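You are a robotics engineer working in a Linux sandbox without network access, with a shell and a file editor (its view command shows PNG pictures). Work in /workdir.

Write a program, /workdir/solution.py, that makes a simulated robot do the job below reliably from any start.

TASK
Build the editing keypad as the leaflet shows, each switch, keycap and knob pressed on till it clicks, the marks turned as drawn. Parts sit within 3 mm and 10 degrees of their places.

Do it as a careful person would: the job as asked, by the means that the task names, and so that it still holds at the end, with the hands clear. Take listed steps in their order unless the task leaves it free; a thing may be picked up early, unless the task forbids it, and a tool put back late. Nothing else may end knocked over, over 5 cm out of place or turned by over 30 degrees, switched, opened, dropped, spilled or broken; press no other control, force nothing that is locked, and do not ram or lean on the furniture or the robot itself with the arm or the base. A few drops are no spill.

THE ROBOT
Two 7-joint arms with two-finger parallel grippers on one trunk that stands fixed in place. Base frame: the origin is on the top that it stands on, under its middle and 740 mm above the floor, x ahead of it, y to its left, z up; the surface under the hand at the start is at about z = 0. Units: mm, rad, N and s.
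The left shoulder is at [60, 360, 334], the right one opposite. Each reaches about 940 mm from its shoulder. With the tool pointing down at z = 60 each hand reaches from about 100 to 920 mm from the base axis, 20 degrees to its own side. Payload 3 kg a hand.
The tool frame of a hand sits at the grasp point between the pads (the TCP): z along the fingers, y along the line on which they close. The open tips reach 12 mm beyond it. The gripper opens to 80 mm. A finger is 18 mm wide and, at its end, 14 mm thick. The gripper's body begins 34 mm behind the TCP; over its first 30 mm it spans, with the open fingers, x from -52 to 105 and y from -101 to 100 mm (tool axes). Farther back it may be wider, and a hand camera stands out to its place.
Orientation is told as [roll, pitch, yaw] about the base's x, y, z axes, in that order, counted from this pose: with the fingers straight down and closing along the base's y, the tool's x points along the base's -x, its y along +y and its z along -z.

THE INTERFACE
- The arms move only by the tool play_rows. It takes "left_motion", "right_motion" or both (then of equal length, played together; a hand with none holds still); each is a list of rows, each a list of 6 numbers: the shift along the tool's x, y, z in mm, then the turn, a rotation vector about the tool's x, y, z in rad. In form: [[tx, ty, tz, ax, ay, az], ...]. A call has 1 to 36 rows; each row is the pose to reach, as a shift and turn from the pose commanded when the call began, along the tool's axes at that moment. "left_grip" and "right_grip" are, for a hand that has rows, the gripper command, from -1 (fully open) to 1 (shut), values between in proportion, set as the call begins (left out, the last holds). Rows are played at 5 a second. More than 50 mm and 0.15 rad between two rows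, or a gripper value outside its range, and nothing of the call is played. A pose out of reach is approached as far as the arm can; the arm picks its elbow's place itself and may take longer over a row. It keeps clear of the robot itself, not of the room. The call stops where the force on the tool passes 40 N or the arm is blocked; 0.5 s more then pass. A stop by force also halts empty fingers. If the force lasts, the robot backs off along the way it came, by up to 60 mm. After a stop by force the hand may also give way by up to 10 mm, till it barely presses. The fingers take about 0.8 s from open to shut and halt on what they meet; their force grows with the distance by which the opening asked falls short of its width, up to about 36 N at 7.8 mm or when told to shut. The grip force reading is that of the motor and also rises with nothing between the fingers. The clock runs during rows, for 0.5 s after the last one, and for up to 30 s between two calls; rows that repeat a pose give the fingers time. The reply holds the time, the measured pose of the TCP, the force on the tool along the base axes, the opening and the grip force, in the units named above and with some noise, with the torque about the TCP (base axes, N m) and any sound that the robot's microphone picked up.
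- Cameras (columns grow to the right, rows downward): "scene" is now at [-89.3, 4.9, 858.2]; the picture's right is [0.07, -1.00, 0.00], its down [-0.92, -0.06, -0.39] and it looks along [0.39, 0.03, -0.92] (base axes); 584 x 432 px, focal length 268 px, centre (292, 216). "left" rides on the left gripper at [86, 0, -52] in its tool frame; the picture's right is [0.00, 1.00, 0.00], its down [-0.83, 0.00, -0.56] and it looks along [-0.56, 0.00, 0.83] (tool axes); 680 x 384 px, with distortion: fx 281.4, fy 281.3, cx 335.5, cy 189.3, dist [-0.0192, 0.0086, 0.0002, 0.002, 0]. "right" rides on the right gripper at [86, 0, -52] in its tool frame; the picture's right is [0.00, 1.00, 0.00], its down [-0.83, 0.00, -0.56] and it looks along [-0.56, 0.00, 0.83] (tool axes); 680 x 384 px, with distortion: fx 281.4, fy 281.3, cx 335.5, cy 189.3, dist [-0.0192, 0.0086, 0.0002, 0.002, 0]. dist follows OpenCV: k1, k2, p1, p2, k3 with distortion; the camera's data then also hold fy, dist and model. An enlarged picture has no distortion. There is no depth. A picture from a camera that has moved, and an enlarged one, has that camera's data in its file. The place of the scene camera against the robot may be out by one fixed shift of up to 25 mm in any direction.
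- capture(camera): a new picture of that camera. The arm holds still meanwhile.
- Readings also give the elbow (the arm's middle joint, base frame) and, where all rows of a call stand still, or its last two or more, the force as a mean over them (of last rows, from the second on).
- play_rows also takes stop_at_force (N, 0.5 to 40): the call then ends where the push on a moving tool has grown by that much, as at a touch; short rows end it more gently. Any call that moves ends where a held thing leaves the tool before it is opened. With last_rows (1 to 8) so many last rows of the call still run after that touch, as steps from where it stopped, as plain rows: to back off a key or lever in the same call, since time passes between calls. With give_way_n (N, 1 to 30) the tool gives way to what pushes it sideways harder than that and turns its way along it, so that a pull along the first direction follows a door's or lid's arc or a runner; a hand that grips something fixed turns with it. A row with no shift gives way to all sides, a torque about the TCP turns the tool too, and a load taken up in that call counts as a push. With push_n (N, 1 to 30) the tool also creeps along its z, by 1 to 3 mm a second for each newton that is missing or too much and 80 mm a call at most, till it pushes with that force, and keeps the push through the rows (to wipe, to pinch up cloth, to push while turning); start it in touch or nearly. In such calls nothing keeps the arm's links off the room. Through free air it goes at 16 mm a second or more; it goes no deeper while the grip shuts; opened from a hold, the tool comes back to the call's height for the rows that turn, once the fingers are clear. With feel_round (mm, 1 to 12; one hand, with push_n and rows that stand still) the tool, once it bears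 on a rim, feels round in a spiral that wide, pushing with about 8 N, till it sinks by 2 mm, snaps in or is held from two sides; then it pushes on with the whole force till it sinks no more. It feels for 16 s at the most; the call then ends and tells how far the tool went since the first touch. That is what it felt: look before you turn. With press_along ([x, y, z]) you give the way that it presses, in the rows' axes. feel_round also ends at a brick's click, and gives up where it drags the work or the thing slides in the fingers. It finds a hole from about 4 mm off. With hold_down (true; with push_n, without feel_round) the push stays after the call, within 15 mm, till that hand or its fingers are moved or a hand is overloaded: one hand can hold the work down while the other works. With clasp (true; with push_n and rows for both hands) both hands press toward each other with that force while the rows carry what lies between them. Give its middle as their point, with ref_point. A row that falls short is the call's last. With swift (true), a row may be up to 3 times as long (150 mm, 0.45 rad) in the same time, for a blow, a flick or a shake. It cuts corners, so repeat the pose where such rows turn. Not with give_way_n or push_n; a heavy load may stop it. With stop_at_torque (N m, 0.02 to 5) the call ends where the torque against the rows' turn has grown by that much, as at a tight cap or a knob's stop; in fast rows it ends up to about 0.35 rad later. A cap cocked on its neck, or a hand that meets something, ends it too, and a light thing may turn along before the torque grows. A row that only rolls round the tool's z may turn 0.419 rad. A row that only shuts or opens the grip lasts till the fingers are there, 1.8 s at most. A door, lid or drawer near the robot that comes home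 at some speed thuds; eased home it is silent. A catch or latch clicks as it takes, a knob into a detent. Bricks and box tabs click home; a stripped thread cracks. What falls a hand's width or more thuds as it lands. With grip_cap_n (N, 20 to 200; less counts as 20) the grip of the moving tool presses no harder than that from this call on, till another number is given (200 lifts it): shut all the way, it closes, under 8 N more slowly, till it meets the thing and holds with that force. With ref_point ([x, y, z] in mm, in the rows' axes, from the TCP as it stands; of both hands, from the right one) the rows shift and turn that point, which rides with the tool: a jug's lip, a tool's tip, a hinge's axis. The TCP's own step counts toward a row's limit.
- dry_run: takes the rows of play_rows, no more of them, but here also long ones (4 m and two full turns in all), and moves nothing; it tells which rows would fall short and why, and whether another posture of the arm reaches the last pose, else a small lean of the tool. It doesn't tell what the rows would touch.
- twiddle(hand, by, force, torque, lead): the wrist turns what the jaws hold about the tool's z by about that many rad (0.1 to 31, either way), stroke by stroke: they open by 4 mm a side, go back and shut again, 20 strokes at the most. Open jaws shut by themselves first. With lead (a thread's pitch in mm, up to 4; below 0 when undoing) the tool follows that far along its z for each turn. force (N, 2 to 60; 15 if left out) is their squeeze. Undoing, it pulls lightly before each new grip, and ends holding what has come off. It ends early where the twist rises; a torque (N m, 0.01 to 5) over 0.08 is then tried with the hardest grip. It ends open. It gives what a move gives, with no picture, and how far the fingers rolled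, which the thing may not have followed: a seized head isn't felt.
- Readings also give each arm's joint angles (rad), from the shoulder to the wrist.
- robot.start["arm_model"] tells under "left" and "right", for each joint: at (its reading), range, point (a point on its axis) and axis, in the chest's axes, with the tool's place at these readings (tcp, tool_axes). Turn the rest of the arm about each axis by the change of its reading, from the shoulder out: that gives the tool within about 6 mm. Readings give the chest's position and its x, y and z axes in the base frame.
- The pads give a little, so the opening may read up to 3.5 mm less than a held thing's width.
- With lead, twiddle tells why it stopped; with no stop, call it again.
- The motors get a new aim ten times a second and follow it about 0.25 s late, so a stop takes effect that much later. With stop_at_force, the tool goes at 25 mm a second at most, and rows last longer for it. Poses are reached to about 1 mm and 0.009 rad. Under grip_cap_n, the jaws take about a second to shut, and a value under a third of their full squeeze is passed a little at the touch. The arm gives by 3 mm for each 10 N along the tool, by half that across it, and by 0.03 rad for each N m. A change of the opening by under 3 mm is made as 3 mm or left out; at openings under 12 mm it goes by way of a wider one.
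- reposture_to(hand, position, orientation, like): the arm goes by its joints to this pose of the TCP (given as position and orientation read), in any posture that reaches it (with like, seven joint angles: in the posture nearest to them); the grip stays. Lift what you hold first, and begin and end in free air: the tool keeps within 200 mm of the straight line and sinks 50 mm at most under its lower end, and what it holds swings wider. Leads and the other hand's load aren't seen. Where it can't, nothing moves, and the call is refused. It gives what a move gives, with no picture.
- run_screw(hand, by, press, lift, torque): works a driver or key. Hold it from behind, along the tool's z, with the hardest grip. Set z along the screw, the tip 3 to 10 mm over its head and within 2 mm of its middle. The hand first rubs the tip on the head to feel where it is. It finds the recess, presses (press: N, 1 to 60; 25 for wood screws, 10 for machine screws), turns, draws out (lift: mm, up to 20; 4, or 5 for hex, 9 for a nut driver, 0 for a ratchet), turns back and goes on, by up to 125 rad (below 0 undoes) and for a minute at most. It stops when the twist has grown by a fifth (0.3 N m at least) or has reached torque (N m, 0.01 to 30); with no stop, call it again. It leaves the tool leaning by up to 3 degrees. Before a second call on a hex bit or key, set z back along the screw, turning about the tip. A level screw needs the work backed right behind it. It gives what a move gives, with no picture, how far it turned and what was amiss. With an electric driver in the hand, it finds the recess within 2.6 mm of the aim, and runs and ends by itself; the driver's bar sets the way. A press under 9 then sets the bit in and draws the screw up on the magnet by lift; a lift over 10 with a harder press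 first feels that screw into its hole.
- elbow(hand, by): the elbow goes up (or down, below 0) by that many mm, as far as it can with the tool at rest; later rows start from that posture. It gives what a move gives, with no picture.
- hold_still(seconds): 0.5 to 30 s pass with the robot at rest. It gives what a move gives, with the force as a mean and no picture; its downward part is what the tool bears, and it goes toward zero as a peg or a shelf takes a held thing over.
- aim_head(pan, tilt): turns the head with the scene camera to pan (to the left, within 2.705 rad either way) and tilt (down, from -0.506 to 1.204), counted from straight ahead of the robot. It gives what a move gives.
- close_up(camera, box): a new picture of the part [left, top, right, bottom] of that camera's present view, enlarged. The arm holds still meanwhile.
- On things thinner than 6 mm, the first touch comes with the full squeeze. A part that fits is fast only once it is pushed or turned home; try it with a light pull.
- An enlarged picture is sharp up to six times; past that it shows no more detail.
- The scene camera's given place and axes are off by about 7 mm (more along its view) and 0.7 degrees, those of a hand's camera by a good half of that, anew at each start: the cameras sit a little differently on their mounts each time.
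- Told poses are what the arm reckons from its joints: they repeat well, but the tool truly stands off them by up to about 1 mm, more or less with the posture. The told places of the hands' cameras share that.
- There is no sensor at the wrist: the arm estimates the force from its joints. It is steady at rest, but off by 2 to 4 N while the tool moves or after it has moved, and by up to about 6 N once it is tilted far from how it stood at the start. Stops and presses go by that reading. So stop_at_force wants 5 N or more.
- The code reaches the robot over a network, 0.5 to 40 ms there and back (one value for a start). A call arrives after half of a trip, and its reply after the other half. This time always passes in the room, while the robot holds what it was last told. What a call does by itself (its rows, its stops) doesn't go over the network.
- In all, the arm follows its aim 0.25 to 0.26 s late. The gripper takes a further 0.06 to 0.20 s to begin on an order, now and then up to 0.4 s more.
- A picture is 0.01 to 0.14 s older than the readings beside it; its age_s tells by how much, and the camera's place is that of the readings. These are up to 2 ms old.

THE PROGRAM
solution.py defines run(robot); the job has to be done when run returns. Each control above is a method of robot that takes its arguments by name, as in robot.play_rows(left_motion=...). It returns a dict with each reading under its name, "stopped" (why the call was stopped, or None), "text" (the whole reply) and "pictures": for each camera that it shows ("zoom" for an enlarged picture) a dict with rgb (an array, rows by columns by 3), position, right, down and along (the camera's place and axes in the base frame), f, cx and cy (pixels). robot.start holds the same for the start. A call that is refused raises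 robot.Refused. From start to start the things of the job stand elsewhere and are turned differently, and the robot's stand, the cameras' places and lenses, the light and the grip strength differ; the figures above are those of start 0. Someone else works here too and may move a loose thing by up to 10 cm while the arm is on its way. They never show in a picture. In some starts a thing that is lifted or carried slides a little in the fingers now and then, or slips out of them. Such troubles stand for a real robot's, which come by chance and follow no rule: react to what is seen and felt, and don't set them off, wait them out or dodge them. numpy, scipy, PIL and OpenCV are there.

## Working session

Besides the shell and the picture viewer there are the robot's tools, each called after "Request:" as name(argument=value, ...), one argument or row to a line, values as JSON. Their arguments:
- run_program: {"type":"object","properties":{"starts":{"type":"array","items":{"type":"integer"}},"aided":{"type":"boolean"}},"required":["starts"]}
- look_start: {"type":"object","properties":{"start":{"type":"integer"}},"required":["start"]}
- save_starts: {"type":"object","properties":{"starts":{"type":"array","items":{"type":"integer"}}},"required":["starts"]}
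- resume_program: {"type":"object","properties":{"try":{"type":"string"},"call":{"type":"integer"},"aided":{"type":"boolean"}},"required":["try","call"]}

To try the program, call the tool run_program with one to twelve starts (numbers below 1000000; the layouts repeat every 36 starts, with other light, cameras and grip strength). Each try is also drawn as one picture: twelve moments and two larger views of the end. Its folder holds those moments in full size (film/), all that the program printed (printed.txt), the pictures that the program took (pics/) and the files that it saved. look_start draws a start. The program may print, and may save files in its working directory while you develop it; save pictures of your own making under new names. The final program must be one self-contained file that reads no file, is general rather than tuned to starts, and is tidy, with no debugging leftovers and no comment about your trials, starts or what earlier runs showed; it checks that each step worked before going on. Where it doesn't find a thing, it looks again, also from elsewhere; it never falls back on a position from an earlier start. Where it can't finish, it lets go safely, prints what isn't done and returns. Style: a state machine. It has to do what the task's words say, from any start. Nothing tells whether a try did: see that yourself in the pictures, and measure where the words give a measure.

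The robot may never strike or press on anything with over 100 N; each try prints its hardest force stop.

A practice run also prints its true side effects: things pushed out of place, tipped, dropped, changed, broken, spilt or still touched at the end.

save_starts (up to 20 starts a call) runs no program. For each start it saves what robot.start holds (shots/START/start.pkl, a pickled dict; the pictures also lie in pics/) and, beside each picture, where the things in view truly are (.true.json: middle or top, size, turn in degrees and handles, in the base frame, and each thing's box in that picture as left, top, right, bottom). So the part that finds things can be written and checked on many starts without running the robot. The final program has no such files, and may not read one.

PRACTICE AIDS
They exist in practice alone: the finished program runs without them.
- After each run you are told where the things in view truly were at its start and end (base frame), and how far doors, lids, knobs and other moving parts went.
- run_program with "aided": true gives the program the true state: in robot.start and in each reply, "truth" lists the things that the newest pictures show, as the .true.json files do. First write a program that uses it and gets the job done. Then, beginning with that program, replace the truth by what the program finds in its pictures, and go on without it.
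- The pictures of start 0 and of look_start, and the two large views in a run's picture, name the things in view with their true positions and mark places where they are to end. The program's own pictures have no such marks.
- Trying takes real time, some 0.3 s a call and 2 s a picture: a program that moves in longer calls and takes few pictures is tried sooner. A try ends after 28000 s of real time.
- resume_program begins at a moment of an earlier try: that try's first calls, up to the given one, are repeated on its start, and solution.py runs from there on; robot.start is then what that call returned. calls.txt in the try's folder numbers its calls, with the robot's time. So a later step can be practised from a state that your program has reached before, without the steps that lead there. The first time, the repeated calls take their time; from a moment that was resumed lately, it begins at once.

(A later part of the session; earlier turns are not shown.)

View /tmp/m.png

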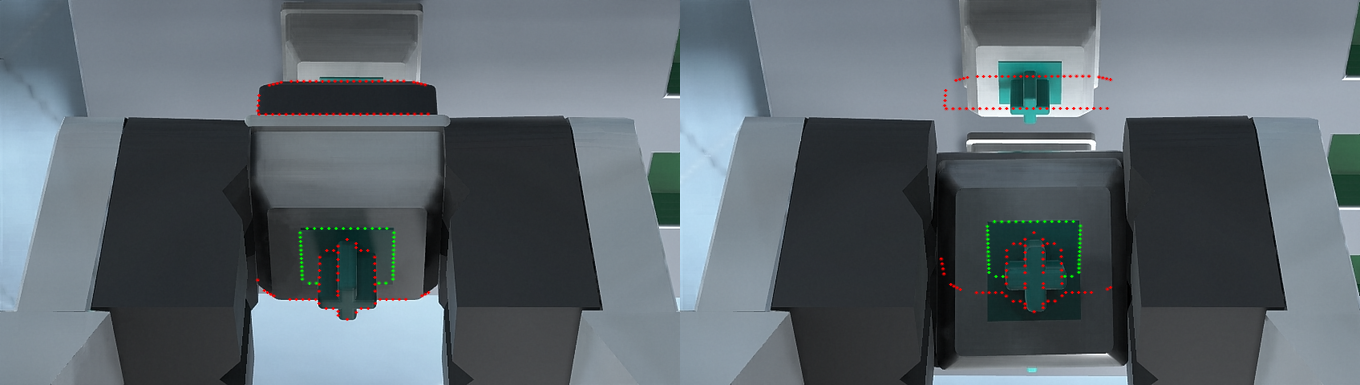

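```bash
cd /workdir && wc -l src/* && cat src/20_kit.py src/80_builder.py
```

```text
  136 src/10_geometry.py
  113 src/20_kit.py
  176 src/30_vision.py
  209 src/40_finding.py
   92 src/45_fallen.py
  223 src/50_arms.py
  171 src/60_bench.py
  198 src/70_plans.py
  176 src/75_crew.py
  343 src/80_builder.py
 1837 total
# ---------------------------------------------------------------- the kit

DARKER, LIGHTER, TEALER, ANY = np.full(3, -0.58), np.full(3, 0.58), np.array([-0.95, -0.2, -0.2]), np.zeros(3)


class Shape:
    """What a camera sees of a thing: convex solids; flat marks, each a counter-clockwise outline with
    the way the colour changes on entering it (`contrast` is that for the solids); and covers, solids that
    only hide what lies behind them. A shape that is `turned` looks the same from all round its z axis."""

    def __init__(self, solids=(), marks=(), covers=(), spacing=0.5, contrast=ANY, turned=False):
        self.solids, self.marks, self.covers = list(solids), list(marks), list(covers)
        self.spacing, self.contrast, self.turned = spacing, contrast, turned


class Kind:
    """A kind of part: its shape, the turn after which it looks the same, and the colours of body and mark."""

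    def __init__(self, name, group, shape, period, colours):
        self.name, self.group, self.shape, self.period = name, group, shape, period
        self.colours = np.array(colours, float)
        self.face, self.top, self.width, self.tips = SIZES[group]
        self.points, self.middle = np.vstack([solid.points for solid in shape.solids]), self.top / 2 * UP
        self.blank = shape if group == "switch" else Shape(shape.solids, [UNDERSIDES[group]], turned=shape.turned)
        self.body = prism(square(self.width / 2) if period else disc(self.width / 2, 16), 0, self.top)


# Heights over the underside of a part's marked face and its top, its width, and where the finger tips hold it.
SIZES = {"switch": (12.0, 15.7, 15.7, 3.8), "keycap": (10.8, 10.8, 18.3, 1.3), "knob": (17.8, 17.8, 22.4, 4.0)}
UNDERSIDES = {"keycap": (at_height(square(2.2)[::-1], 0), DARKER), "knob": (at_height(disc(3.2, 12)[::-1], 0), DARKER)}
WHITE, INK = (255, 255, 255), (45, 43, 43)


def keycap(name, colours, quarters, *marks):
    body = Solid((rounded(9.15, 1.2), 0), (rounded(9.15, 1.2), 3.35), (rounded(7.6, 1.8), 10), (rounded(6.8, 1.3), 10.5))
    contrast = LIGHTER if colours[1] is WHITE else DARKER
    shape = Shape([body], [(at_height(np.array(mark, float), 10.8), contrast) for mark in marks])
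    return Kind(name + " keycap", "keycap", shape, quarters * QUARTER, colours)


ARROWS = [np.array([(x, -3.22), (x + 4.93, 0), (x, 3.22)]) for x in (-4.93, 0)]
PLUS = [np.array([(4.45, -1.14), (4.45, 1.14), (1.14, 1.14)]) @ turn((0, 0, k * QUARTER))[:2, :2].T for k in range(4)]
# The keycaps in the leaflet's order, with their marks as drawn when the shafts are on the right.
KEYCAPS = [
    keycap("white", ((226, 228, 227), INK), 4, *[-arrow for arrow in ARROWS]),
    keycap("green", ((76, 148, 91), WHITE), 4, [(-3.2, -4.3), (4.5, 0), (-3.2, 4.3)]),
    keycap("yellow", ((231, 197, 72), INK), 2, rectangle(1, 3.35, -3.85, 3.85), rectangle(-3.35, -1, -3.85, 3.85)),
    keycap("black", ((52, 54, 56), WHITE), 1, square(3.43)),
    keycap("purple", ((116, 86, 157), WHITE), 4, *ARROWS),
    keycap("red", ((180, 62, 60), WHITE), 1, disc(3.93)),
    keycap("blue", ((60, 108, 183), WHITE), 1, np.vstack(PLUS)),
    keycap("pink", ((229, 150, 174), INK), 2, rectangle(-4.4, 4.4, -1.12, 1.12)),
    keycap("orange", ((218, 126, 61), INK), 1, disc(4.55, 4)),
]
SWITCH = Kind("switch", "switch", Shape(
    [Solid((rounded(5.4, 0.4), 0), (rounded(6.9, 0.5), 1.75), (rounded(6.9, 0.5), 5.22)),
     Solid((rounded(7.85, 0.7), 5.22), (rounded(7.85, 0.7), 6.25), (rounded(7.04, 0.7), 10.3), (rounded(5.67, 0.7), 11.9)),
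     prism(rectangle(-2.03, 2.03, -0.66, 0.66), 11.9, 15.7), prism(rectangle(-0.66, 0.66, -2.03, 2.03), 11.9, 15.7)],
    [(at_height(square(3.44), 11.95), TEALER)]), QUARTER, ((190, 200, 201), (40, 135, 128)))
KNOB = Kind("knob", "knob", Shape(
    [Solid((disc(10.55), 0), (disc(11.1), 1.5), (disc(11.1), 16), (disc(10.15), 17.8))], contrast=DARKER, turned=True),
    None, ((45, 47, 52), (45, 47, 52)))
KINDS = [SWITCH, KNOB] + KEYCAPS

# The case's frame lies on the table under its middle, x toward the shafts, y toward the longer row.
CASE_HALF = np.array([94.8, 52.4])
PLATE_Z, SHAFT_Z = 24.0, 38.0
SOCKETS = np.array([(-71.75 + 25 * i, y) for y, count in ((21, 5), (-23, 4)) for i in range(count)], float)
SHAFTS = np.array([(67.25, 21), (67.25, -23)])
SOCKET_HALF = 7.13
CASE_RIM = rectangle(-CASE_HALF[0], CASE_HALF[0], -CASE_HALF[1], CASE_HALF[1])
CASE_BODY = prism(CASE_RIM, 0, PLATE_Z)
CASE_WALLS = [prism(np.vstack([square(0.2) + CASE_RIM[k - end] for end in (0, 1)]), 0, PLATE_Z) for k in range(4)]
CASE_HOLES = [prism(square(SOCKET_HALF) + spot, PLATE_Z - 0.5, PLATE_Z) for spot in SOCKETS]
SHAFT_BODIES = [Solid((disc(6.2, 8) + spot, PLATE_Z), (disc(3.2, 8) + spot, SHAFT_Z)) for spot in SHAFTS]


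class Slot:
    """The place of one part on the case. `rim` and `seat` are the heights of the part's underside
    when it first meets what it goes on, and when it has clicked home."""

    def __init__(self, name, kind, spot, rim, seat):
        self.name, self.kind, self.rim, self.home = name, kind, rim, Pose((*spot, seat))
        half = kind.width / 2 - 0.3
        self.cover = Solid((square(half) + spot, PLATE_Z), (square(half - 1.5) + spot, seat + kind.face - 0.6))
        self.filled = False


def make_slots():
    """The leaflet's steps: all switches, then all keycaps, then the knobs."""
    return ([Slot(f"switch {i + 1}", SWITCH, spot, PLATE_Z, 19.15) for i, spot in enumerate(SOCKETS)]
            + [Slot(kind.name, kind, spot, 34.9, 31.2) for kind, spot in zip(KEYCAPS, SOCKETS)]
            + [Slot(f"knob {i + 1}", KNOB, spot, SHAFT_Z, 26.2) for i, spot in enumerate(SHAFTS)])


def case_shape(slots):
    """The case with the parts that are on it so far."""
    marks = [(at_height(CASE_RIM, PLATE_Z), ANY)]
    for spot, switch, cap in zip(SOCKETS, slots, slots[len(SOCKETS):]):
        top = cap if cap.filled else switch
        if top.filled:
            marks += [(top.home(outline), contrast) for outline, contrast in top.kind.shape.marks]
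        else:
            marks.append((at_height(square(SOCKET_HALF) + spot, PLATE_Z), DARKER))
    return Shape([], marks, [slot.cover for slot in slots if slot.filled], spacing=1.2)


# The leaflet's frame lies on the table at the middle of its foot, x toward its back.
LEAFLET_HALF, LEAFLET_DEPTH, LEAFLET_HEIGHT = 210.0, 192.0, 265.0
LEAFLET = Shape([], [(np.array([(0, LEAFLET_HALF, 0), (0, -LEAFLET_HALF, 0), (LEAFLET_DEPTH, -LEAFLET_HALF, LEAFLET_HEIGHT),
                                (LEAFLET_DEPTH, LEAFLET_HALF, LEAFLET_HEIGHT)]), LIGHTER)], spacing=8.0)
LEAFLET_BODY = Solid((rectangle(0, LEAFLET_DEPTH + 30, -LEAFLET_HALF, LEAFLET_HALF), 0),
                     (rectangle(LEAFLET_DEPTH, LEAFLET_DEPTH + 30, -LEAFLET_HALF, LEAFLET_HALF), LEAFLET_HEIGHT))


# ---------------------------------------------------------------- the state machine

IN_HAND = np.array([1.5, 1.5, 1.0, 0.015, 0.015, 0.05])
FAINTEST = (0.15, 0.08, 0.04)  # the weakest suspects that the first and the later searches follow up
PATIENCE = 24  # how many plans in a row may fail to fill a slot


class Builder(Crew):
    """Each state does one step, checks it, and returns the next state."""

    def __init__(self, robot):
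        super().__init__(robot)
        self.job, self.lost_at, self.fresh = None, HIDDEN_ZONE, []
        self.plans, self.searches, self.surveys = 0, 0, 0

    def run(self):
        state = self.clear_view
        while state:
            log(state.__name__, max(arm.time for arm in self.arms))  #DBG
            if max(arm.time for arm in self.arms) > TIME_CAP and state == self.choose: state = self.finish  #DBG
            try:
                state = state()
            except self.robot.Refused as refusal:
                print("The robot refused a call:", refusal)
                state = None if state == self.finish else self.finish
        undone = [slot.name for slot in self.bench.empty_slots()]
        print("Not done: " + ", ".join(undone) if undone else "The keypad is built.")

    def setback(self, at, state):
        self.planner.setbacks.append(at)
        return state

    # ---- getting to know the bench

    def clear_view(self):
        for arm in self.arms:
            arm.move(np.r_[min(arm.at[0], 400), arm.at[1:]])
            arm.reposture(arm.park)
        self.robot.aim_head(pan=0.0, tilt=1.2)
        return self.find_case

    def find_case(self):
        """Finds the case with the scene camera and then with a hand's, and learns from it how both sit."""
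        self.use(None)
        self.plans += 1
        bench, whole, shape = self.bench, self.scene(), case_shape(self.bench.slots)
        bench.leaflet = find_leaflet(whole)
        for guess in guess_case(whole, np.array([280.0, 60.0]), (220, 360)):
            bench.case, box = guess, zoom_box(whole, guess(at_height(CASE_RIM, PLATE_Z)), 15)
            before = fit_case(self.scene(box), shape, [guess], 20.0)
            if (before or self.plans > 1) and self.look_at_case():
                break
        else:
            return self.find_case if self.plans < 4 else self.finish
        self.use(None)
        close = self.scene(box)
        after = before and fit_case(close, shape, [before], 20.0)
        fixed = after and apart(before, after) < 2 and calibrate([(close, after)], shape, bench.case, SCENE_LEEWAY)
        if not fixed or np.linalg.norm(fixed[0][:3]) > 50:
            return self.find_case if self.plans < 4 else self.survey
        self.scene_fix = fixed[0]
        bench.leaflet, bench.leaflet_margin = find_leaflet(self.scene()), 9.0
        log("    scene", self.scene_fix[:3], np.degrees(self.scene_fix[3:]), "leaflet", bench.leaflet.p, float(np.degrees(bench.leaflet.yaw)))  #DBG
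        return self.survey

    def survey(self):
        """Looks the whole table over, and forgets what was thought to be out of reach."""
        self.surveys += 1
        self.scan_table()
        for planner in self.planners.values():
            planner.setbacks.clear()
        return self.choose

    def search(self):
        """Looks for the missing parts. One that turns out to sit in its slot only needs a push."""
        bench, known = self.bench, list(self.bench.parts)
        self.searches = 0 if self.hunt(self.lost_at, FAINTEST[self.searches]) else self.searches + 1
        self.fresh = [part for part in bench.parts if part not in known]
        for part, slot in itertools.product(self.fresh, bench.empty_slots()):
            if bench.sits_in(part, slot):
                bench.parts.remove(part)
                for arm in self.arms_for(part.middle):
                    for goal in self.planners[arm].over_slot(slot, bench.case):
                        if self.use(arm) and self.go(goal):
                            self.job = Job(part, Grip(goal, part.kind.width), goal, slot)
                            return self.push_home
        return self.choose

    # ---- planning

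    def case_target(self):
        """Where to slide the case so that a hand gets at each empty slot; None if it is well placed."""
        def in_reach(case, margin):
            return all(any(planner.over_slot(slot, case, margin) for planner in self.planners.values())
                       for slot in self.bench.empty_slots())

        if in_reach(self.bench.case, 0):
            return None
        return next((case for margin in (20, 5) for case in self.bench.case_places() if in_reach(case, margin)), None)

    def choices(self):
        """What could be done next, the most pressing first, each as a function that gives a planner's jobs."""
        bench, slots = self.bench, self.bench.next_slots()

        def shifts(parts, cases=()):
            return [lambda planner, part=part: planner.shifting(part, bench.free_spots(part, cases)) for part in parts]

        fallen = [part for part in bench.parts if not part.standing]
        yield from shifts(fallen + bench.neighbours(fallen))
        target = self.case_target()
        if target:
            yield from shifts(bench.in_the_way(target), [target]) or [lambda planner: planner.sliding(target)]
        yield lambda planner: planner.fitting(slots)
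        wanted = [part for part in bench.parts if part.standing and any(slot.kind is part.kind for slot in slots)]
        yield from shifts(wanted + bench.neighbours(wanted))

    def choose(self):
        """Picks the next job and the arm for it."""
        bench = self.bench
        self.plans += 1
        if not bench.empty_slots() or self.plans > PATIENCE:
            return self.finish
        if bench.missing() and self.searches < len(FAINTEST) and all(part.standing for part in bench.parts):
            return self.search
        for choice in self.choices():
            for arm in self.arms_for(bench.case.p):
                worth_it = any(choice(self.planners[arm])) and self.use(arm)
                self.job = worth_it and self.planner.first_possible(choice(self.planner))
                if self.job:
                    log("  JOB", arm.side, self.job.part.kind.name if self.job.part else "case", self.job.grip.at, "->", self.job.slot and self.job.slot.name, self.job.goal, len(self.job.way))  #DBG
                    return self.approach if self.job.part else self.slide
        return self.survey if self.surveys < 4 else self.finish

    # ---- moving things

    def close_on(self, grip):
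        """Lowers the fingers round a thing and shuts them; tells whether they hold it."""
        arm = self.arm
        if not (arm.move(raised(grip.at, 24), step=15) and arm.creep(grip.at, (10, 0), np.zeros(3))):
            if arm.pose.p[2] - grip.at[2] > 2:
                return False
            arm.move(at_level(arm.at, arm.pose.p[2] + 0.7))
        arm.grip(0)
        log("    gripped", arm.pose.p[2] - grip.at[2], arm.width)  #DBG
        return arm.holding and 0.65 * grip.width < arm.width < grip.opening - 3

    def release(self, height=CARRY):
        self.arm.grip(self.job.grip.opening)
        self.arm.rise(height)

    def slide(self):
        """Takes the case by its shafts and slides it over the table."""
        arm, job, before = self.arm, self.job, self.bench.case
        there = arm.move(*job.way, rest=1, opening=job.grip.gape) and self.measure_case(arm.look())
        if there and apart(before, self.bench.case) > 3:
            return self.choose
        if there and self.close_on(job.grip):
            arm.move(job.goal, rest=1, step=5, stop_at_force=18)
            self.bench.case = arm.pose @ pose_of(job.grip.at).inverse() @ before
        self.release(90)
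        self.look_at_case()
        for each in self.arms:
            each.calibrated = each.calibrated and each.sightings > 5
        return self.setback(job.grip.at, self.choose)

    def approach(self):
        """Goes over the part and looks whether it is still there."""
        arm, job, bench, part, planned = self.arm, self.job, self.bench, self.job.part, self.job.grip.at
        if not arm.move(*job.way, rest=1, opening=job.grip.gape):
            return self.setback(job.grip.at, self.choose)
        found = part.standing and bench.recognise(arm.look([part.middle], 32), part)
        if found:
            log("    seen", found.pose.p - part.pose.p, found.score)  #DBG
            job.follow(found)
        elif part.standing and part not in self.fresh:
            log("    not there")  #DBG
            return self.lose
        for at in (job.grip.at, planned):
            if apart(pose_of(at), pose_of(job.grip.at), 10) < 2 and not arm.trouble([at]):
                job.grip.at = at
                if bench.room(at, job.grip.gape, job.part) > -1:
                    return self.take
        return self.setback(planned, self.choose)

    def take(self):
        arm, job = self.arm, self.job
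        if not self.close_on(job.grip):
            self.release()
            return self.lose
        job.held = arm.pose.inverse() @ job.part.pose
        job.held.p[1] = job.grip.holding(job.part.pose).p[1]
        self.bench.forget(job.part)
        return self.carry

    def lose(self):
        """The part isn't where it was thought to be."""
        self.bench.forget(self.job.part)
        self.lost_at = self.job.part.middle
        return self.setback(self.job.grip.at, self.choose)

    def carry(self):
        arm, job = self.arm, self.job
        if arm.rise(hover(arm.at)[2]) and not self.planner.way(job.goal):
            self.go_ready()
        if arm.stopped or not self.go(job.goal, step=25) or not arm.holding:
            return self.mishap
        return self.aim if job.slot else self.set_down

    def mishap(self):
        """The part has left the fingers, or can't be brought to its goal."""
        arm, job = self.arm, self.job
        arm.move(arm.at, rest=2)
        log("    MISHAP", arm.width, arm.pose.p)  #DBG
        if not arm.holding:
            self.lost_at = arm.pose.p * (1, 1, 0)
            arm.rise(100)
            return self.choose
        self.planner.setbacks.append(job.goal)
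        job.slot, job.tries = None, job.tries + 1
        if job.tries > 9:
            job.goal = at_level(arm.at, job.grip.at[2])
            return self.set_down
        spots = self.bench.free_spots(job.part)
        goals = self.planner.landings(job.part, job.held, job.grip.opening, job.goal[4], spots)
        job.goal = next((goal for goal in goals if self.planner.way(goal)), job.grip.at)
        return self.carry

    def set_down(self):
        """Lowers the part till it touches, lets go and looks how it stands."""
        arm, job = self.arm, self.job
        if arm.creep(job.goal, (6,), np.zeros(3)):
            arm.touch_down(job.goal[2] - 0.3)
        self.lost_at = (arm.pose @ job.held)(job.part.kind.middle)
        self.release()
        self.fresh = self.bench.note(arm.look([self.lost_at], 32), self.lost_at, (40, 40))
        log("    set down", self.lost_at, [(part.kind.name, part.pose.p) for part in self.fresh])  #DBG
        return self.choose

    # ---- fitting a part

    def aim(self):
        """Measures how the part sits in the fingers and where its slot is, and brings the two together."""
        arm, job, slot, kind = self.arm, self.job, self.job.slot, self.job.slot.kind
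        view = arm.look([arm.pose(job.held.p) + 6 * UP], 15)
        pose, edges = fit([view], kind.shape, view.tool @ job.held, IN_HAND, (2.5, 1.2, 0.6, 0.5))
        held = view.tool.inverse() @ pose
        log("    held", held.p - job.held.p, np.degrees(job.held.step_to(held)[3:]), agreement(edges, pose, kind is not KNOB), agreement(edges, pose, False), held.p)  #DBG
        if agreement(edges, pose, kind is not KNOB) < 0.6 or pose.tilt > 0.08 or abs(held.p[0]) > 4:
            return self.mishap
        view = arm.look()
        view.screens.append((kind.body, pose))
        job.tries += 1
        if not self.measure_case(view):
            return self.carry if job.tries < 4 and self.look_at_case() and arm.holding else self.mishap
        case = self.bench.case
        yaw = arm.pose.yaw + wrap(case.yaw - (pose if kind.period else arm.pose).yaw, kind.period or np.pi)
        job.goal = stance(case((*slot.home.p[:2], slot.rim)) - tool_pose((0, 0, 0), yaw)(held.p), yaw)
        if job.tries > 5 or self.bench.room(job.goal, job.grip.opening) < -0.5 or arm.trouble([job.goal]):
            return self.mishap
        if apart(pose_of(hover(job.goal)), arm.pose) > 15:
            return self.carry
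        job.held = held
        if not arm.move(raised(job.goal, 9), step=15):
            return self.mishap
        arm.creep(job.goal, (6, 4, 2), held.p)
        return self.press if arm.holding and arm.pose.p[2] < job.goal[2] + 4 else self.mishap

    def press(self):
        """Sets the part on its slot with a light touch, rubs it into the opening if need be, and pushes.
        The fingers meet the plate before a switch is home, so that is only started here."""
        arm, job, slot = self.arm, self.job, self.job.slot
        rim, partly = job.goal[2], slot.kind is SWITCH
        depth = min(2.6, job.held.p[2] - TIPS - 0.6) if partly else slot.rim - slot.home.p[2] + 1.5

        def entered():
            return arm.clicked or arm.pose.p[2] < rim - depth

        arm.clicked = False
        arm.touch_down(rim - 5)
        log("    touch", rim - arm.pose.p[2], arm.clicked, depth)  #DBG
        for radius, force in ((0, 22), (1.2, 25), (2.3, 28), (3.4, 31)):
            if (radius or partly) and arm.holding and not entered():
                arm.circle(min(rim - min(depth + 2, 4), arm.pose.p[2] - 1), radius)
                log("    circle", rim - arm.pose.p[2], arm.clicked, arm.force, arm.pose.p[:2] - job.goal[:2])  #DBG
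            if not partly and arm.holding and not entered() and arm.pose.p[2] < rim - 1.1:
                arm.touch_down(rim - depth - 0.55 * force, force)
                log("    push", rim - arm.pose.p[2], arm.clicked, arm.force)  #DBG
        if not entered():
            job.tries += 1
            return self.aim if arm.rise(hover(job.goal)[2]) and arm.holding else self.mishap
        job.goal[:2] = arm.pose.p[:2]
        self.release(CARRY if arm.clicked else rim + slot.kind.top - slot.kind.tips + 2)
        return self.check if arm.clicked else self.push_home

    def push_home(self):
        """Pushes on top of the part with the shut fingers till it clicks."""
        arm, job, slot = self.arm, self.job, self.job.slot
        home = self.bench.case.p[2] + slot.home.p[2] + slot.kind.top + TIPS
        arm.clicked = False
        arm.move(at_level(job.goal, home + 6), step=15)
        arm.grip(0)
        for force in (22, 32):
            if not arm.clicked:
                arm.touch_down(home - 14, force)
                log("    home", arm.pose.p[2] - home, arm.clicked, arm.force)  #DBG
                level = arm.pose.p[2]
                arm.rise(home + 3)
        arm.move(at_level(arm.at, CARRY + 10), rest=1, opening=job.grip.opening)
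        if arm.clicked or level < home + 0.7:
            return self.check
        self.lost_at = self.bench.case(slot.home.p)
        return self.choose

    def check(self):
        """Looks whether the part sits in its slot as the leaflet shows. In doubt, it finds the case anew
        and looks from other sides."""
        bench, slot = self.bench, self.job.slot

        def middle():
            return (bench.case @ slot.home)(slot.kind.middle)

        slot.filled = True
        if not (bench.shows(self.arm.look([middle()], 20), slot)
                or self.look_at_case() and any(bench.shows(view, slot) for view in self.views_of(middle(), 85, 20, 3))):
            slot.filled, self.lost_at = False, middle()
        self.plans = 0 if slot.filled else self.plans
        return self.choose

    def finish(self):
        """Puts down whatever is still held and takes the hands away."""
        arm = self.arm
        if arm and arm.holding:
            self.go(self.job.grip.at)
            arm.touch_down(self.job.grip.at[2])
            self.release()
        self.use(None)
        return None


def run(robot):
    Builder(robot).run()
```

```bash
cd /workdir && cat src/50_arms.py src/75_crew.py
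```

```text
# ---------------------------------------------------------------- arms

TIPS = 12.5   # how far the finger tips reach beyond the tool's origin
CARRY = 68.0  # the height of the tool at which a held part clears everything on the case
SHOULDER_Z, WRIST_BACK, WRIST_ASIDE = 334.0, 207.0, 88.0  # the wrist's middle lies behind the tool and off its axis

# The gripper as blocks (lowest and highest corner, tool axes): body, the box on its back, camera, wrist.
HAND_BLOCKS = np.array([[(-22, -102, -110), (22, 102, -34)], [(-52, -18, -77), (-28, 18, -40)],
                        [(70, -16, -80), (94, 16, -43)], [(94, -16, -80), (107, 16, -54)],
                        [(-60, -60, -250), (60, 60, -110)]], float)
FINGER_BLOCKS = np.array([[(-9, 0, -9), (9, 14.5, TIPS)], [(-10.5, 4, -34), (10.5, 25.5, -6)]], float)
HAND_POINTS = np.vstack([grid(*block, spacing) for block, spacing in zip(HAND_BLOCKS, (15, 12, 14, 14, 60))]
                        + [at_height(disc(90), -112)])
FINGER_POINTS = np.vstack([grid(*block, spacing) for block, spacing in zip(FINGER_BLOCKS, (5, 11))])
PALM, *FINGER = [prism(rectangle(low[0], high[0], low[1], high[1]), low[2], high[2])
                 for low, high in (HAND_BLOCKS[0], *FINGER_BLOCKS)]


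def hand_points(opening):
    finger = FINGER_POINTS + (0, opening / 2, 0)
    return np.vstack([HAND_POINTS, finger, finger * (1, -1, 1)])


def stance(position, yaw, pitch=0.0):
    """A pose of the tool as (x, y, z, yaw, pitch)."""
    return np.r_[position, yaw, pitch]


def pose_of(at):
    return tool_pose(at[:3], at[3], at[4])


def stance_of(pose):
    return stance(pose.p, pose.yaw, np.arcsin(pose.R[2, 0]))


def at_level(at, z):
    return np.r_[at[:2], z, at[3:]]


def raised(at, by):
    return at_level(at, at[2] + by)


def hover(at):
    """The stance from which the tool comes down on this one."""
    return at_level(at, max(CARRY, min(at[2] + 30, 90), at[2]))


def zoom_box(view, points, margin):
    """The part of a camera's view that holds these points with `margin` mm round them."""
    pixels = view.project(points)
    pad = margin * view.scale(np.mean(points, 0))
    low, high = pixels.min(0) - pad, pixels.max(0) + pad
    half = view.size / 2 * np.clip(((high - low) / view.size).max(), 1 / 6, 1)
    middle = np.clip((low + high) / 2, half, view.size - half)
    return [int(round(value)) for value in np.r_[middle - half, middle + half]]


class Arm:
    """One arm with its gripper and camera."""

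    def __init__(self, robot, side):
        self.robot, self.side, self.sign = robot, side, 1 if side == "left" else -1
        self.shoulder = np.array(robot.start["arm_model"][side]["point"][0][:2])
        self.clicked, self.shut = False, False
        self.read(robot.start)
        self.aim = self.pose
        self.lens = View(robot.start["pictures"][side])
        self.mount = self.pose.inverse() @ self.lens.told
        self.fix, self.calibrated, self.sightings = np.zeros(6), False, 0
        self.ready = stance((330, 0, 200), 0)
        self.park = stance((330, 560 * self.sign, 240), 0.6 * self.sign)

    def read(self, reply):
        axes = Rotation.from_euler("xyz", reply[self.side + "_orientation"]).as_matrix() @ TOOL_DOWN
        self.pose = Pose(reply[self.side + "_position"], axes)
        self.width, self.joints = reply[self.side + "_width"], reply[self.side + "_joint angles"]
        self.force = np.array(reply[self.side + "_contact_force"])  #DBG
        self.stopped = reply["stopped"]
        self.clicked = self.clicked or "snap" in str(reply.get("heard"))
        self.time = reply["time"]  #DBG
        if self.stopped or reply.get("heard"): log("   .", self.side, self.time, self.stopped, reply.get("heard"), self.pose.p, self.force, self.width)  #DBG

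    @property
    def at(self):
        return stance_of(self.aim)

    @property
    def holding(self):
        return self.shut and self.width > 4

    @property
    def slouches(self):
        """Whether the elbow has drifted so far aside that joints may meet their limits."""
        return max(abs(self.joints[2]), abs(self.joints[4])) > 0.6

    def bearing(self, at):
        return np.arctan2(*(at[:2] - self.shoulder)[::-1])

    def twist(self, at):
        """How far a stance turns the wrist from the middle of its range."""
        return wrap(at[3] - self.bearing(at) + self.sign * QUARTER / 2)

    def strain(self, at):
        """By how much a stance brings the wrist nearer to the shoulder than the elbow folds."""
        x, y, z = pose_of(at).inverse()((*self.shoulder, SHOULDER_Z))
        return 214 - np.hypot(z + WRIST_BACK, np.hypot(x, y) - WRIST_ASIDE)

    def porch(self, bearing, yaw, z):
        """A stance at this bearing from the shoulder in which the arm is free to swing round."""
        return stance((*self.shoulder + 330 * np.array([np.cos(bearing), np.sin(bearing)]), z), yaw)

    def wound(self, at):
        """The same stance with its yaw counted within the range of the wrist."""
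        return np.r_[at[:3], self.bearing(at) - self.sign * QUARTER / 2 + self.twist(at), at[4]]

    def trace(self, path, step, swing, start=None):
        """Stances along the path from where the arm is, no more than `step` mm and `swing` rad apart."""
        here, trace = self.wound(self.at if start is None else start), []
        for there in map(self.wound, path):
            if np.linalg.norm(there[:2] - here[:2]) < 30 and abs(wrap(there[3] - here[3])) < 0.3:
                there[3] = here[3] + wrap(there[3] - here[3])
            count = max(1, int(np.ceil(max(np.linalg.norm((there - here)[:3]) / step,
                                           np.linalg.norm((there - here)[3:]) / swing))))
            trace += list(np.linspace(here, there, count + 1)[1:])
            here = there
        return trace

    def rows(self, trace):
        return {self.side + "_motion": [self.aim.step_to(pose_of(at)).tolist() for at in trace]}

    def trouble(self, path):
        """What keeps the arm from following the path, or None."""
        try:
            return self.robot.dry_run(**self.rows(self.trace(path, 150, 0.7))).get(self.side + " hand would fall short")
        except self.robot.Refused as refusal:
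            return str(refusal)

    def move(self, *path, rest=0, opening=None, step=45.0, **options):
        """Follows the path and stays at its end for `rest` rows; tells whether the tool got there."""
        trace = self.trace(path, step, 0.135)
        trace += trace[-1:] * rest
        if opening is not None:
            options[self.side + "_grip"], self.shut = 1 - opening / 40, opening == 0
        for first in range(0, len(trace), 36):
            piece = trace[first:first + 36]
            reply = self.robot.play_rows(**self.rows(piece), **options)
            self.read(reply)
            self.aim = pose_of(piece[-1])
            miss = 0 if "stop_at_force" in options else apart(self.aim, self.pose)
            if not self.stopped and miss > 5: log("   ASTRAY", self.aim.step_to(self.pose), np.array(self.joints), {k: v for k, v in reply.items() if not k.startswith(("left_", "right_", "chest", "head", "text", "pictures", "time"))})  #DBG
            if self.stopped or miss > 3.5 or "commanded pose" in reply["text"]:
                self.aim = self.pose
            if self.stopped or miss > 8:
                return False
        return True

    def creep(self, goal, heights, point):
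        """Comes down on a stance by way of these heights over it, trimming its aim at each so that
        `point` (tool axes) gets to where it should."""
        trim = np.zeros(5)
        for height in heights:
            wanted = raised(goal, height)
            if not self.move(wanted + trim, step=4, stop_at_force=8):
                return False
            trim[:4] -= 0.5 * np.r_[self.pose(point) - pose_of(wanted)(point), wrap(self.pose.yaw - wanted[3])]
        log("    creep", self.pose(point) - pose_of(wanted)(point), np.degrees(pose_of(wanted).step_to(self.pose)[3:]))  #DBG
        return True

    def touch_down(self, z, force=6):
        """Sinks slowly toward this height until the tool meets something with this force."""
        self.move(at_level(self.at, z), step=1.3, stop_at_force=force)

    def circle(self, z, radius):
        """Sinks toward this height and draws a small circle, so that a part that bears on a rim finds its way in."""
        centre = at_level(self.at, z)
        ring = [centre + np.r_[offset, 0, 0, 0] for offset in disc(radius, 8) if radius]
        self.move(centre, *ring, *ring[:1], centre, step=1.0, stop_at_force=28)

    def grip(self, opening):
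        """Takes any load off the tool, then opens or shuts the fingers."""
        if self.pose.p[2] - self.at[2] > 1:
            self.move(at_level(self.at, self.pose.p[2]))
        self.move(raised(self.at, 0.4 if opening else 0), rest=2, opening=opening)

    def rise(self, z=CARRY):
        """Goes straight up to this height, unless the tool is there already."""
        return self.at[2] > z - 1 or self.move(at_level(self.at, z), step=20, rest=1)

    def reposture(self, at):
        """Goes to a stance in free air with the elbow up; tells whether that was possible."""
        at = self.wound(at)
        reach, rise = np.linalg.norm(at[:2] - self.shoulder) - WRIST_ASIDE, at[2] + WRIST_BACK - SHOULDER_Z
        span = min(np.hypot(reach, rise), 715)
        lift = np.arctan2(reach, rise) - np.arccos(np.clip((span ** 2 - 47600) / (653 * span), -1, 1)) - 0.255
        bend = np.pi + 0.467 - np.arccos(np.clip((260900 - span ** 2) / 256600, -1, 1))
        like = [-self.sign * self.bearing(at), lift, 0, min(bend, 3), 0, np.pi - lift - bend,
                self.sign * (at[3] - self.bearing(at))]
        try:
            self.read(self.robot.reposture_to(hand=self.side, position=at[:3].tolist(), like=list(map(float, like)),
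                                              orientation=[0.0, float(at[4]), float(wrap(at[3]))]))
        except self.robot.Refused:
            log("   reposture refused")  #DBG
            return False
        self.aim = self.pose
        return not self.stopped

    def look(self, points=None, margin=0.0):
        """A picture from the hand's camera, enlarged round `points` if they are given."""
        if points is None:
            picture = self.robot.capture(camera=self.side)["pictures"][self.side]
        else:
            self.lens.camera = (self.pose @ self.mount).nudged(self.fix)
            box = zoom_box(self.lens, np.array(points), margin)
            picture = self.robot.close_up(camera=self.side, box=box)["pictures"]["zoom"]
        view = View(picture, self.fix)
        view.tool = view.told @ self.mount.inverse()
        fingers = [view.tool @ Pose.flat(0, 0, 0, yaw) @ Pose((0, self.width / 2, 0)) for yaw in (0, np.pi)]
        view.screens = [(PALM, view.tool)] + [(solid, finger) for solid in FINGER for finger in fingers]
        return view


# ---------------------------------------------------------------- looking round

HAND_LEEWAY = np.array([4, 4, 4, 0.01, 0.01, 0.01, 10, 10, 1.0, 0.002, 0.002, 0.05])
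SCENE_LEEWAY = np.array([20, 20, 20, 0.012, 0.012, 0.012, 0.01, 0.01, 0.01, 1e-5, 1e-5, 1e-5])
HIDDEN_ZONE = np.array([220.0, 400.0, 0.0])  # the left shoulder stands between this and the scene camera


class Crew:
    """The two arms, of which one works while the other is parked, and the looks that they take at the bench."""

    def __init__(self, robot):
        self.robot = robot
        self.arms = [Arm(robot, "left"), Arm(robot, "right")]
        self.bench = Bench([arm.shoulder for arm in self.arms])
        self.planners = {arm: Planner(arm, self.bench) for arm in self.arms}
        self.arm, self.scene_fix = None, np.zeros(6)

    @property
    def planner(self):
        return self.planners[self.arm]

    def arms_for(self, point):
        """The working arm first, and alone while it holds something; else the one at the handier distance."""
        arms = [self.arm] if self.arm and self.arm.holding else self.arms
        return sorted(arms, key=lambda arm: (arm is not self.arm, abs(np.linalg.norm(arm.shoulder - point[:2]) - 430)))

    def go(self, goal, **options):
        """Brings the working arm over a stance; tells whether it got there."""
        way = self.planner.way(goal)
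        return bool(way) and self.arm.move(*way, rest=1, **options)

    def go_ready(self):
        """Brings the working arm to the middle of the table, with its elbow up."""
        arm = self.arm
        arm.rise()
        if not (self.go(arm.ready) or self.go(arm.porch(arm.bearing(arm.at), arm.at[3], arm.ready[2]))):
            arm.rise(arm.ready[2])
        arm.reposture(arm.ready)

    def use(self, arm):
        """Parks the working arm and brings in this one, or none; tells whether there is one fit for work."""
        if self.arm and (arm is not self.arm or arm.slouches):
            self.go_ready()
        if arm is not self.arm:
            if self.arm:
                self.arm.reposture(self.arm.park)
            self.arm = arm
            if arm:
                arm.reposture(arm.ready)
        return bool(arm) and (arm.calibrated or self.calibrate_hand() or self.calibrate_hand())

    def scene(self, box=None):
        if box is None:
            return View(self.robot.capture(camera="scene")["pictures"]["scene"], self.scene_fix)
        return View(self.robot.close_up(camera="scene", box=box)["pictures"]["zoom"], self.scene_fix)

    def views_of(self, point, height, margin, count):
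        """Up to `count` pictures of `margin` mm round a point, from different sides and this high over it."""
        for arm in self.arms_for(point):
            for at in self.planners[arm].viewpoints(point, point[2] + height):
                if count and self.use(arm) and self.go(at, opening=None if arm.holding else 80):
                    count -= 1
                    yield arm.look([point], margin)

    def measure_case(self, view, height=1.0, tilt=0.002):
        """Finds the case in a picture, where it was or else, if it shows whole, anywhere near.
        Returns the pose at which it shows."""
        shape, case = case_shape(self.bench.slots), self.bench.case
        found = fit_case(view, shape, [case], height, tilt)
        if not found:
            guesses = [guess for guess in guess_case(view, case.p, (110, 110))
                       if view.inside(view.project(guess(at_height(SOCKETS, PLATE_Z)))).all()]
            found = fit_case(view, shape, guesses, height, tilt)
        if found:
            log("    case", found.p, float(np.degrees(found.yaw)), found.p - case.p)  #DBG
            self.bench.case = Pose.flat(*found.p, found.yaw)
        return found

    def look_at_case(self):
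        return any(self.measure_case(view) for view in self.views_of(self.bench.case.p, 170, 300, 4))

    def calibrate_hand(self):
        """Looks at the case from several stances to learn how the working hand's camera sits."""
        arm, bench, sightings = self.arm, self.bench, []
        for z, yaw, pitch in ((160, 0, 0), (100, 1.5, 0), (90, 0, 0.5), (110, 0, -0.35), (150, -1.5, 0), (90, -2.9, 0)):
            yaw = arm.bearing(bench.case.p) + arm.sign * yaw
            offsets = np.vstack([(0, 0), disc(45, 8), disc(90, 8)])
            stances = [stance((*bench.case.p[:2] + offset, z), yaw, pitch) for offset in offsets]
            if any(self.go(at) for at in self.planner.easiest(stances)[:3]):
                view = arm.look()
                seen = self.measure_case(view, 5.0, 0.01)
                sightings += [(view, seen)] if seen else []
        level = Pose.flat(*bench.case.p[:2], 0, bench.case.yaw)
        fixed = len(sightings) > 2 and calibrate(sightings, case_shape(bench.slots), level, HAND_LEEWAY)
        if fixed:
            arm.fix, case = fixed
            log("    fix", arm.side, len(sightings), arm.fix[:3], np.degrees(arm.fix[3:]), case.p, float(np.degrees(case.yaw)), float(np.degrees(case.tilt)))  #DBG
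            level, arm.calibrated, arm.sightings = Pose.flat(*case.p, case.yaw), True, len(sightings)
        bench.case = level
        return arm.calibrated

    def scan_table(self):
        """Goes over the table piece by piece with the scene camera, taking in the standing parts.
        Returns the places where others may lie."""
        self.use(None)
        bench, whole, size = self.bench, self.scene(), np.array([104, 77])
        self.measure_case(self.scene(zoom_box(whole, bench.case(at_height(CASE_RIM, PLATE_Z)), 60)))
        corners = whole.project(at_height(rectangle(-30, 600, -460, 600), 0))
        low, high = np.maximum(corners.min(0), 0), np.minimum(corners.max(0), whole.size)
        views = [self.scene([int(value) for value in (*corner, *corner + size)])
                 for corner in grid(low, high - size, size - 12)]
        for view in views:
            bench.note(view, *footprint(view))
        log("    parts", [(part.kind.name[:5], *map(int, part.pose.p[:2])) for part in bench.parts], [kind.name for kind in bench.missing()])  #DBG
        return [suspect for view in views for suspect in bench.suspects(view, *footprint(view), 4.0)]

    def scan_round(self, point, height, half, count):
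        """Like scan_table, round one point and with the hands' cameras."""
        suspects = []
        for view in self.views_of(point, height, half, count):
            self.bench.note(view, point, (half, half))
            if not self.bench.missing():
                return []
            suspects += self.bench.suspects(view, point, (half, half))
        return suspects

    def scans(self, lost_at):
        """The suspects of one scan after another, the most promising scans first."""
        self.look_at_case()
        yield self.scan_round(lost_at, 135, 140, 1)
        yield self.scan_round(self.bench.case((0, 0, PLATE_Z)), 100, 120, 3)
        yield self.scan_table()
        spots = at_height(grid((40, -380), (480, 520), 150), 0)
        for spot in [HIDDEN_ZONE] + sorted(spots, key=lambda spot: np.linalg.norm(spot - lost_at)):
            yield self.scan_round(spot, 135, 120, 1)

    def examine(self, point):
        """Looks closely at a suspect place and takes in what lies there; tells whether that was a missing part."""
        bench, lack, views, odd = self.bench, len(self.bench.missing()), [], []
        near = point + grid((-21, -21, -15), (21, 21, 21), 3)
        for view in self.views_of(point, 85, 38, 3):
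            bench.note(view, point, (25, 25))
            if len(bench.missing()) < lack:
                return True
            odd.append(bench.oddness(view, point, 50, 1.5).at(near))
            log("      odd", odd[-1].max())  #DBG
            view.screens += bench.solids()
            views.append(view)
        if len(views) < 2:
            return False
        centre = near[np.sum(odd, 0).argmax()]
        middles = bench.vacant(centre + grid((-9, -9, -9), (9, 9, 9), 1))
        kinds = {kind.group: kind for kind in bench.missing()}.values() if len(middles) else ()
        parts = [find_fallen(views, centre, middles, kind) for kind in kinds]
        log("      examined", point, centre, [(part.kind.name, part.middle, round(part.bottom, 1), round(np.degrees(np.arccos(part.pose.R[2, 2]))), round(part.score, 2)) for part in parts])  #DBG
        parts = [part for part in parts if part.score > 0.7 and bench.supports(part)]
        if parts:
            bench.add([max(parts, key=lambda part: part.score)])
        return bool(parts)

    def hunt(self, lost_at, faintest):
        """Looks for the missing parts till one turns up; tells whether one did."""
        lack, examined = len(self.bench.missing()), []
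        for suspects in self.scans(lost_at):
            if len(self.bench.missing()) < lack:
                return True
            suspects = sorted(suspects, key=lambda suspect: -suspect[0])
            log("    suspects", [(round(s, 2), *map(int, p)) for s, p in suspects[:6]])  #DBG
            for strength, point in suspects[:5]:
                if strength > faintest and all(np.linalg.norm(point - other) > 18 for other in examined):
                    examined.append(point)
                    if self.examine(point):
                        return True
        return False
```

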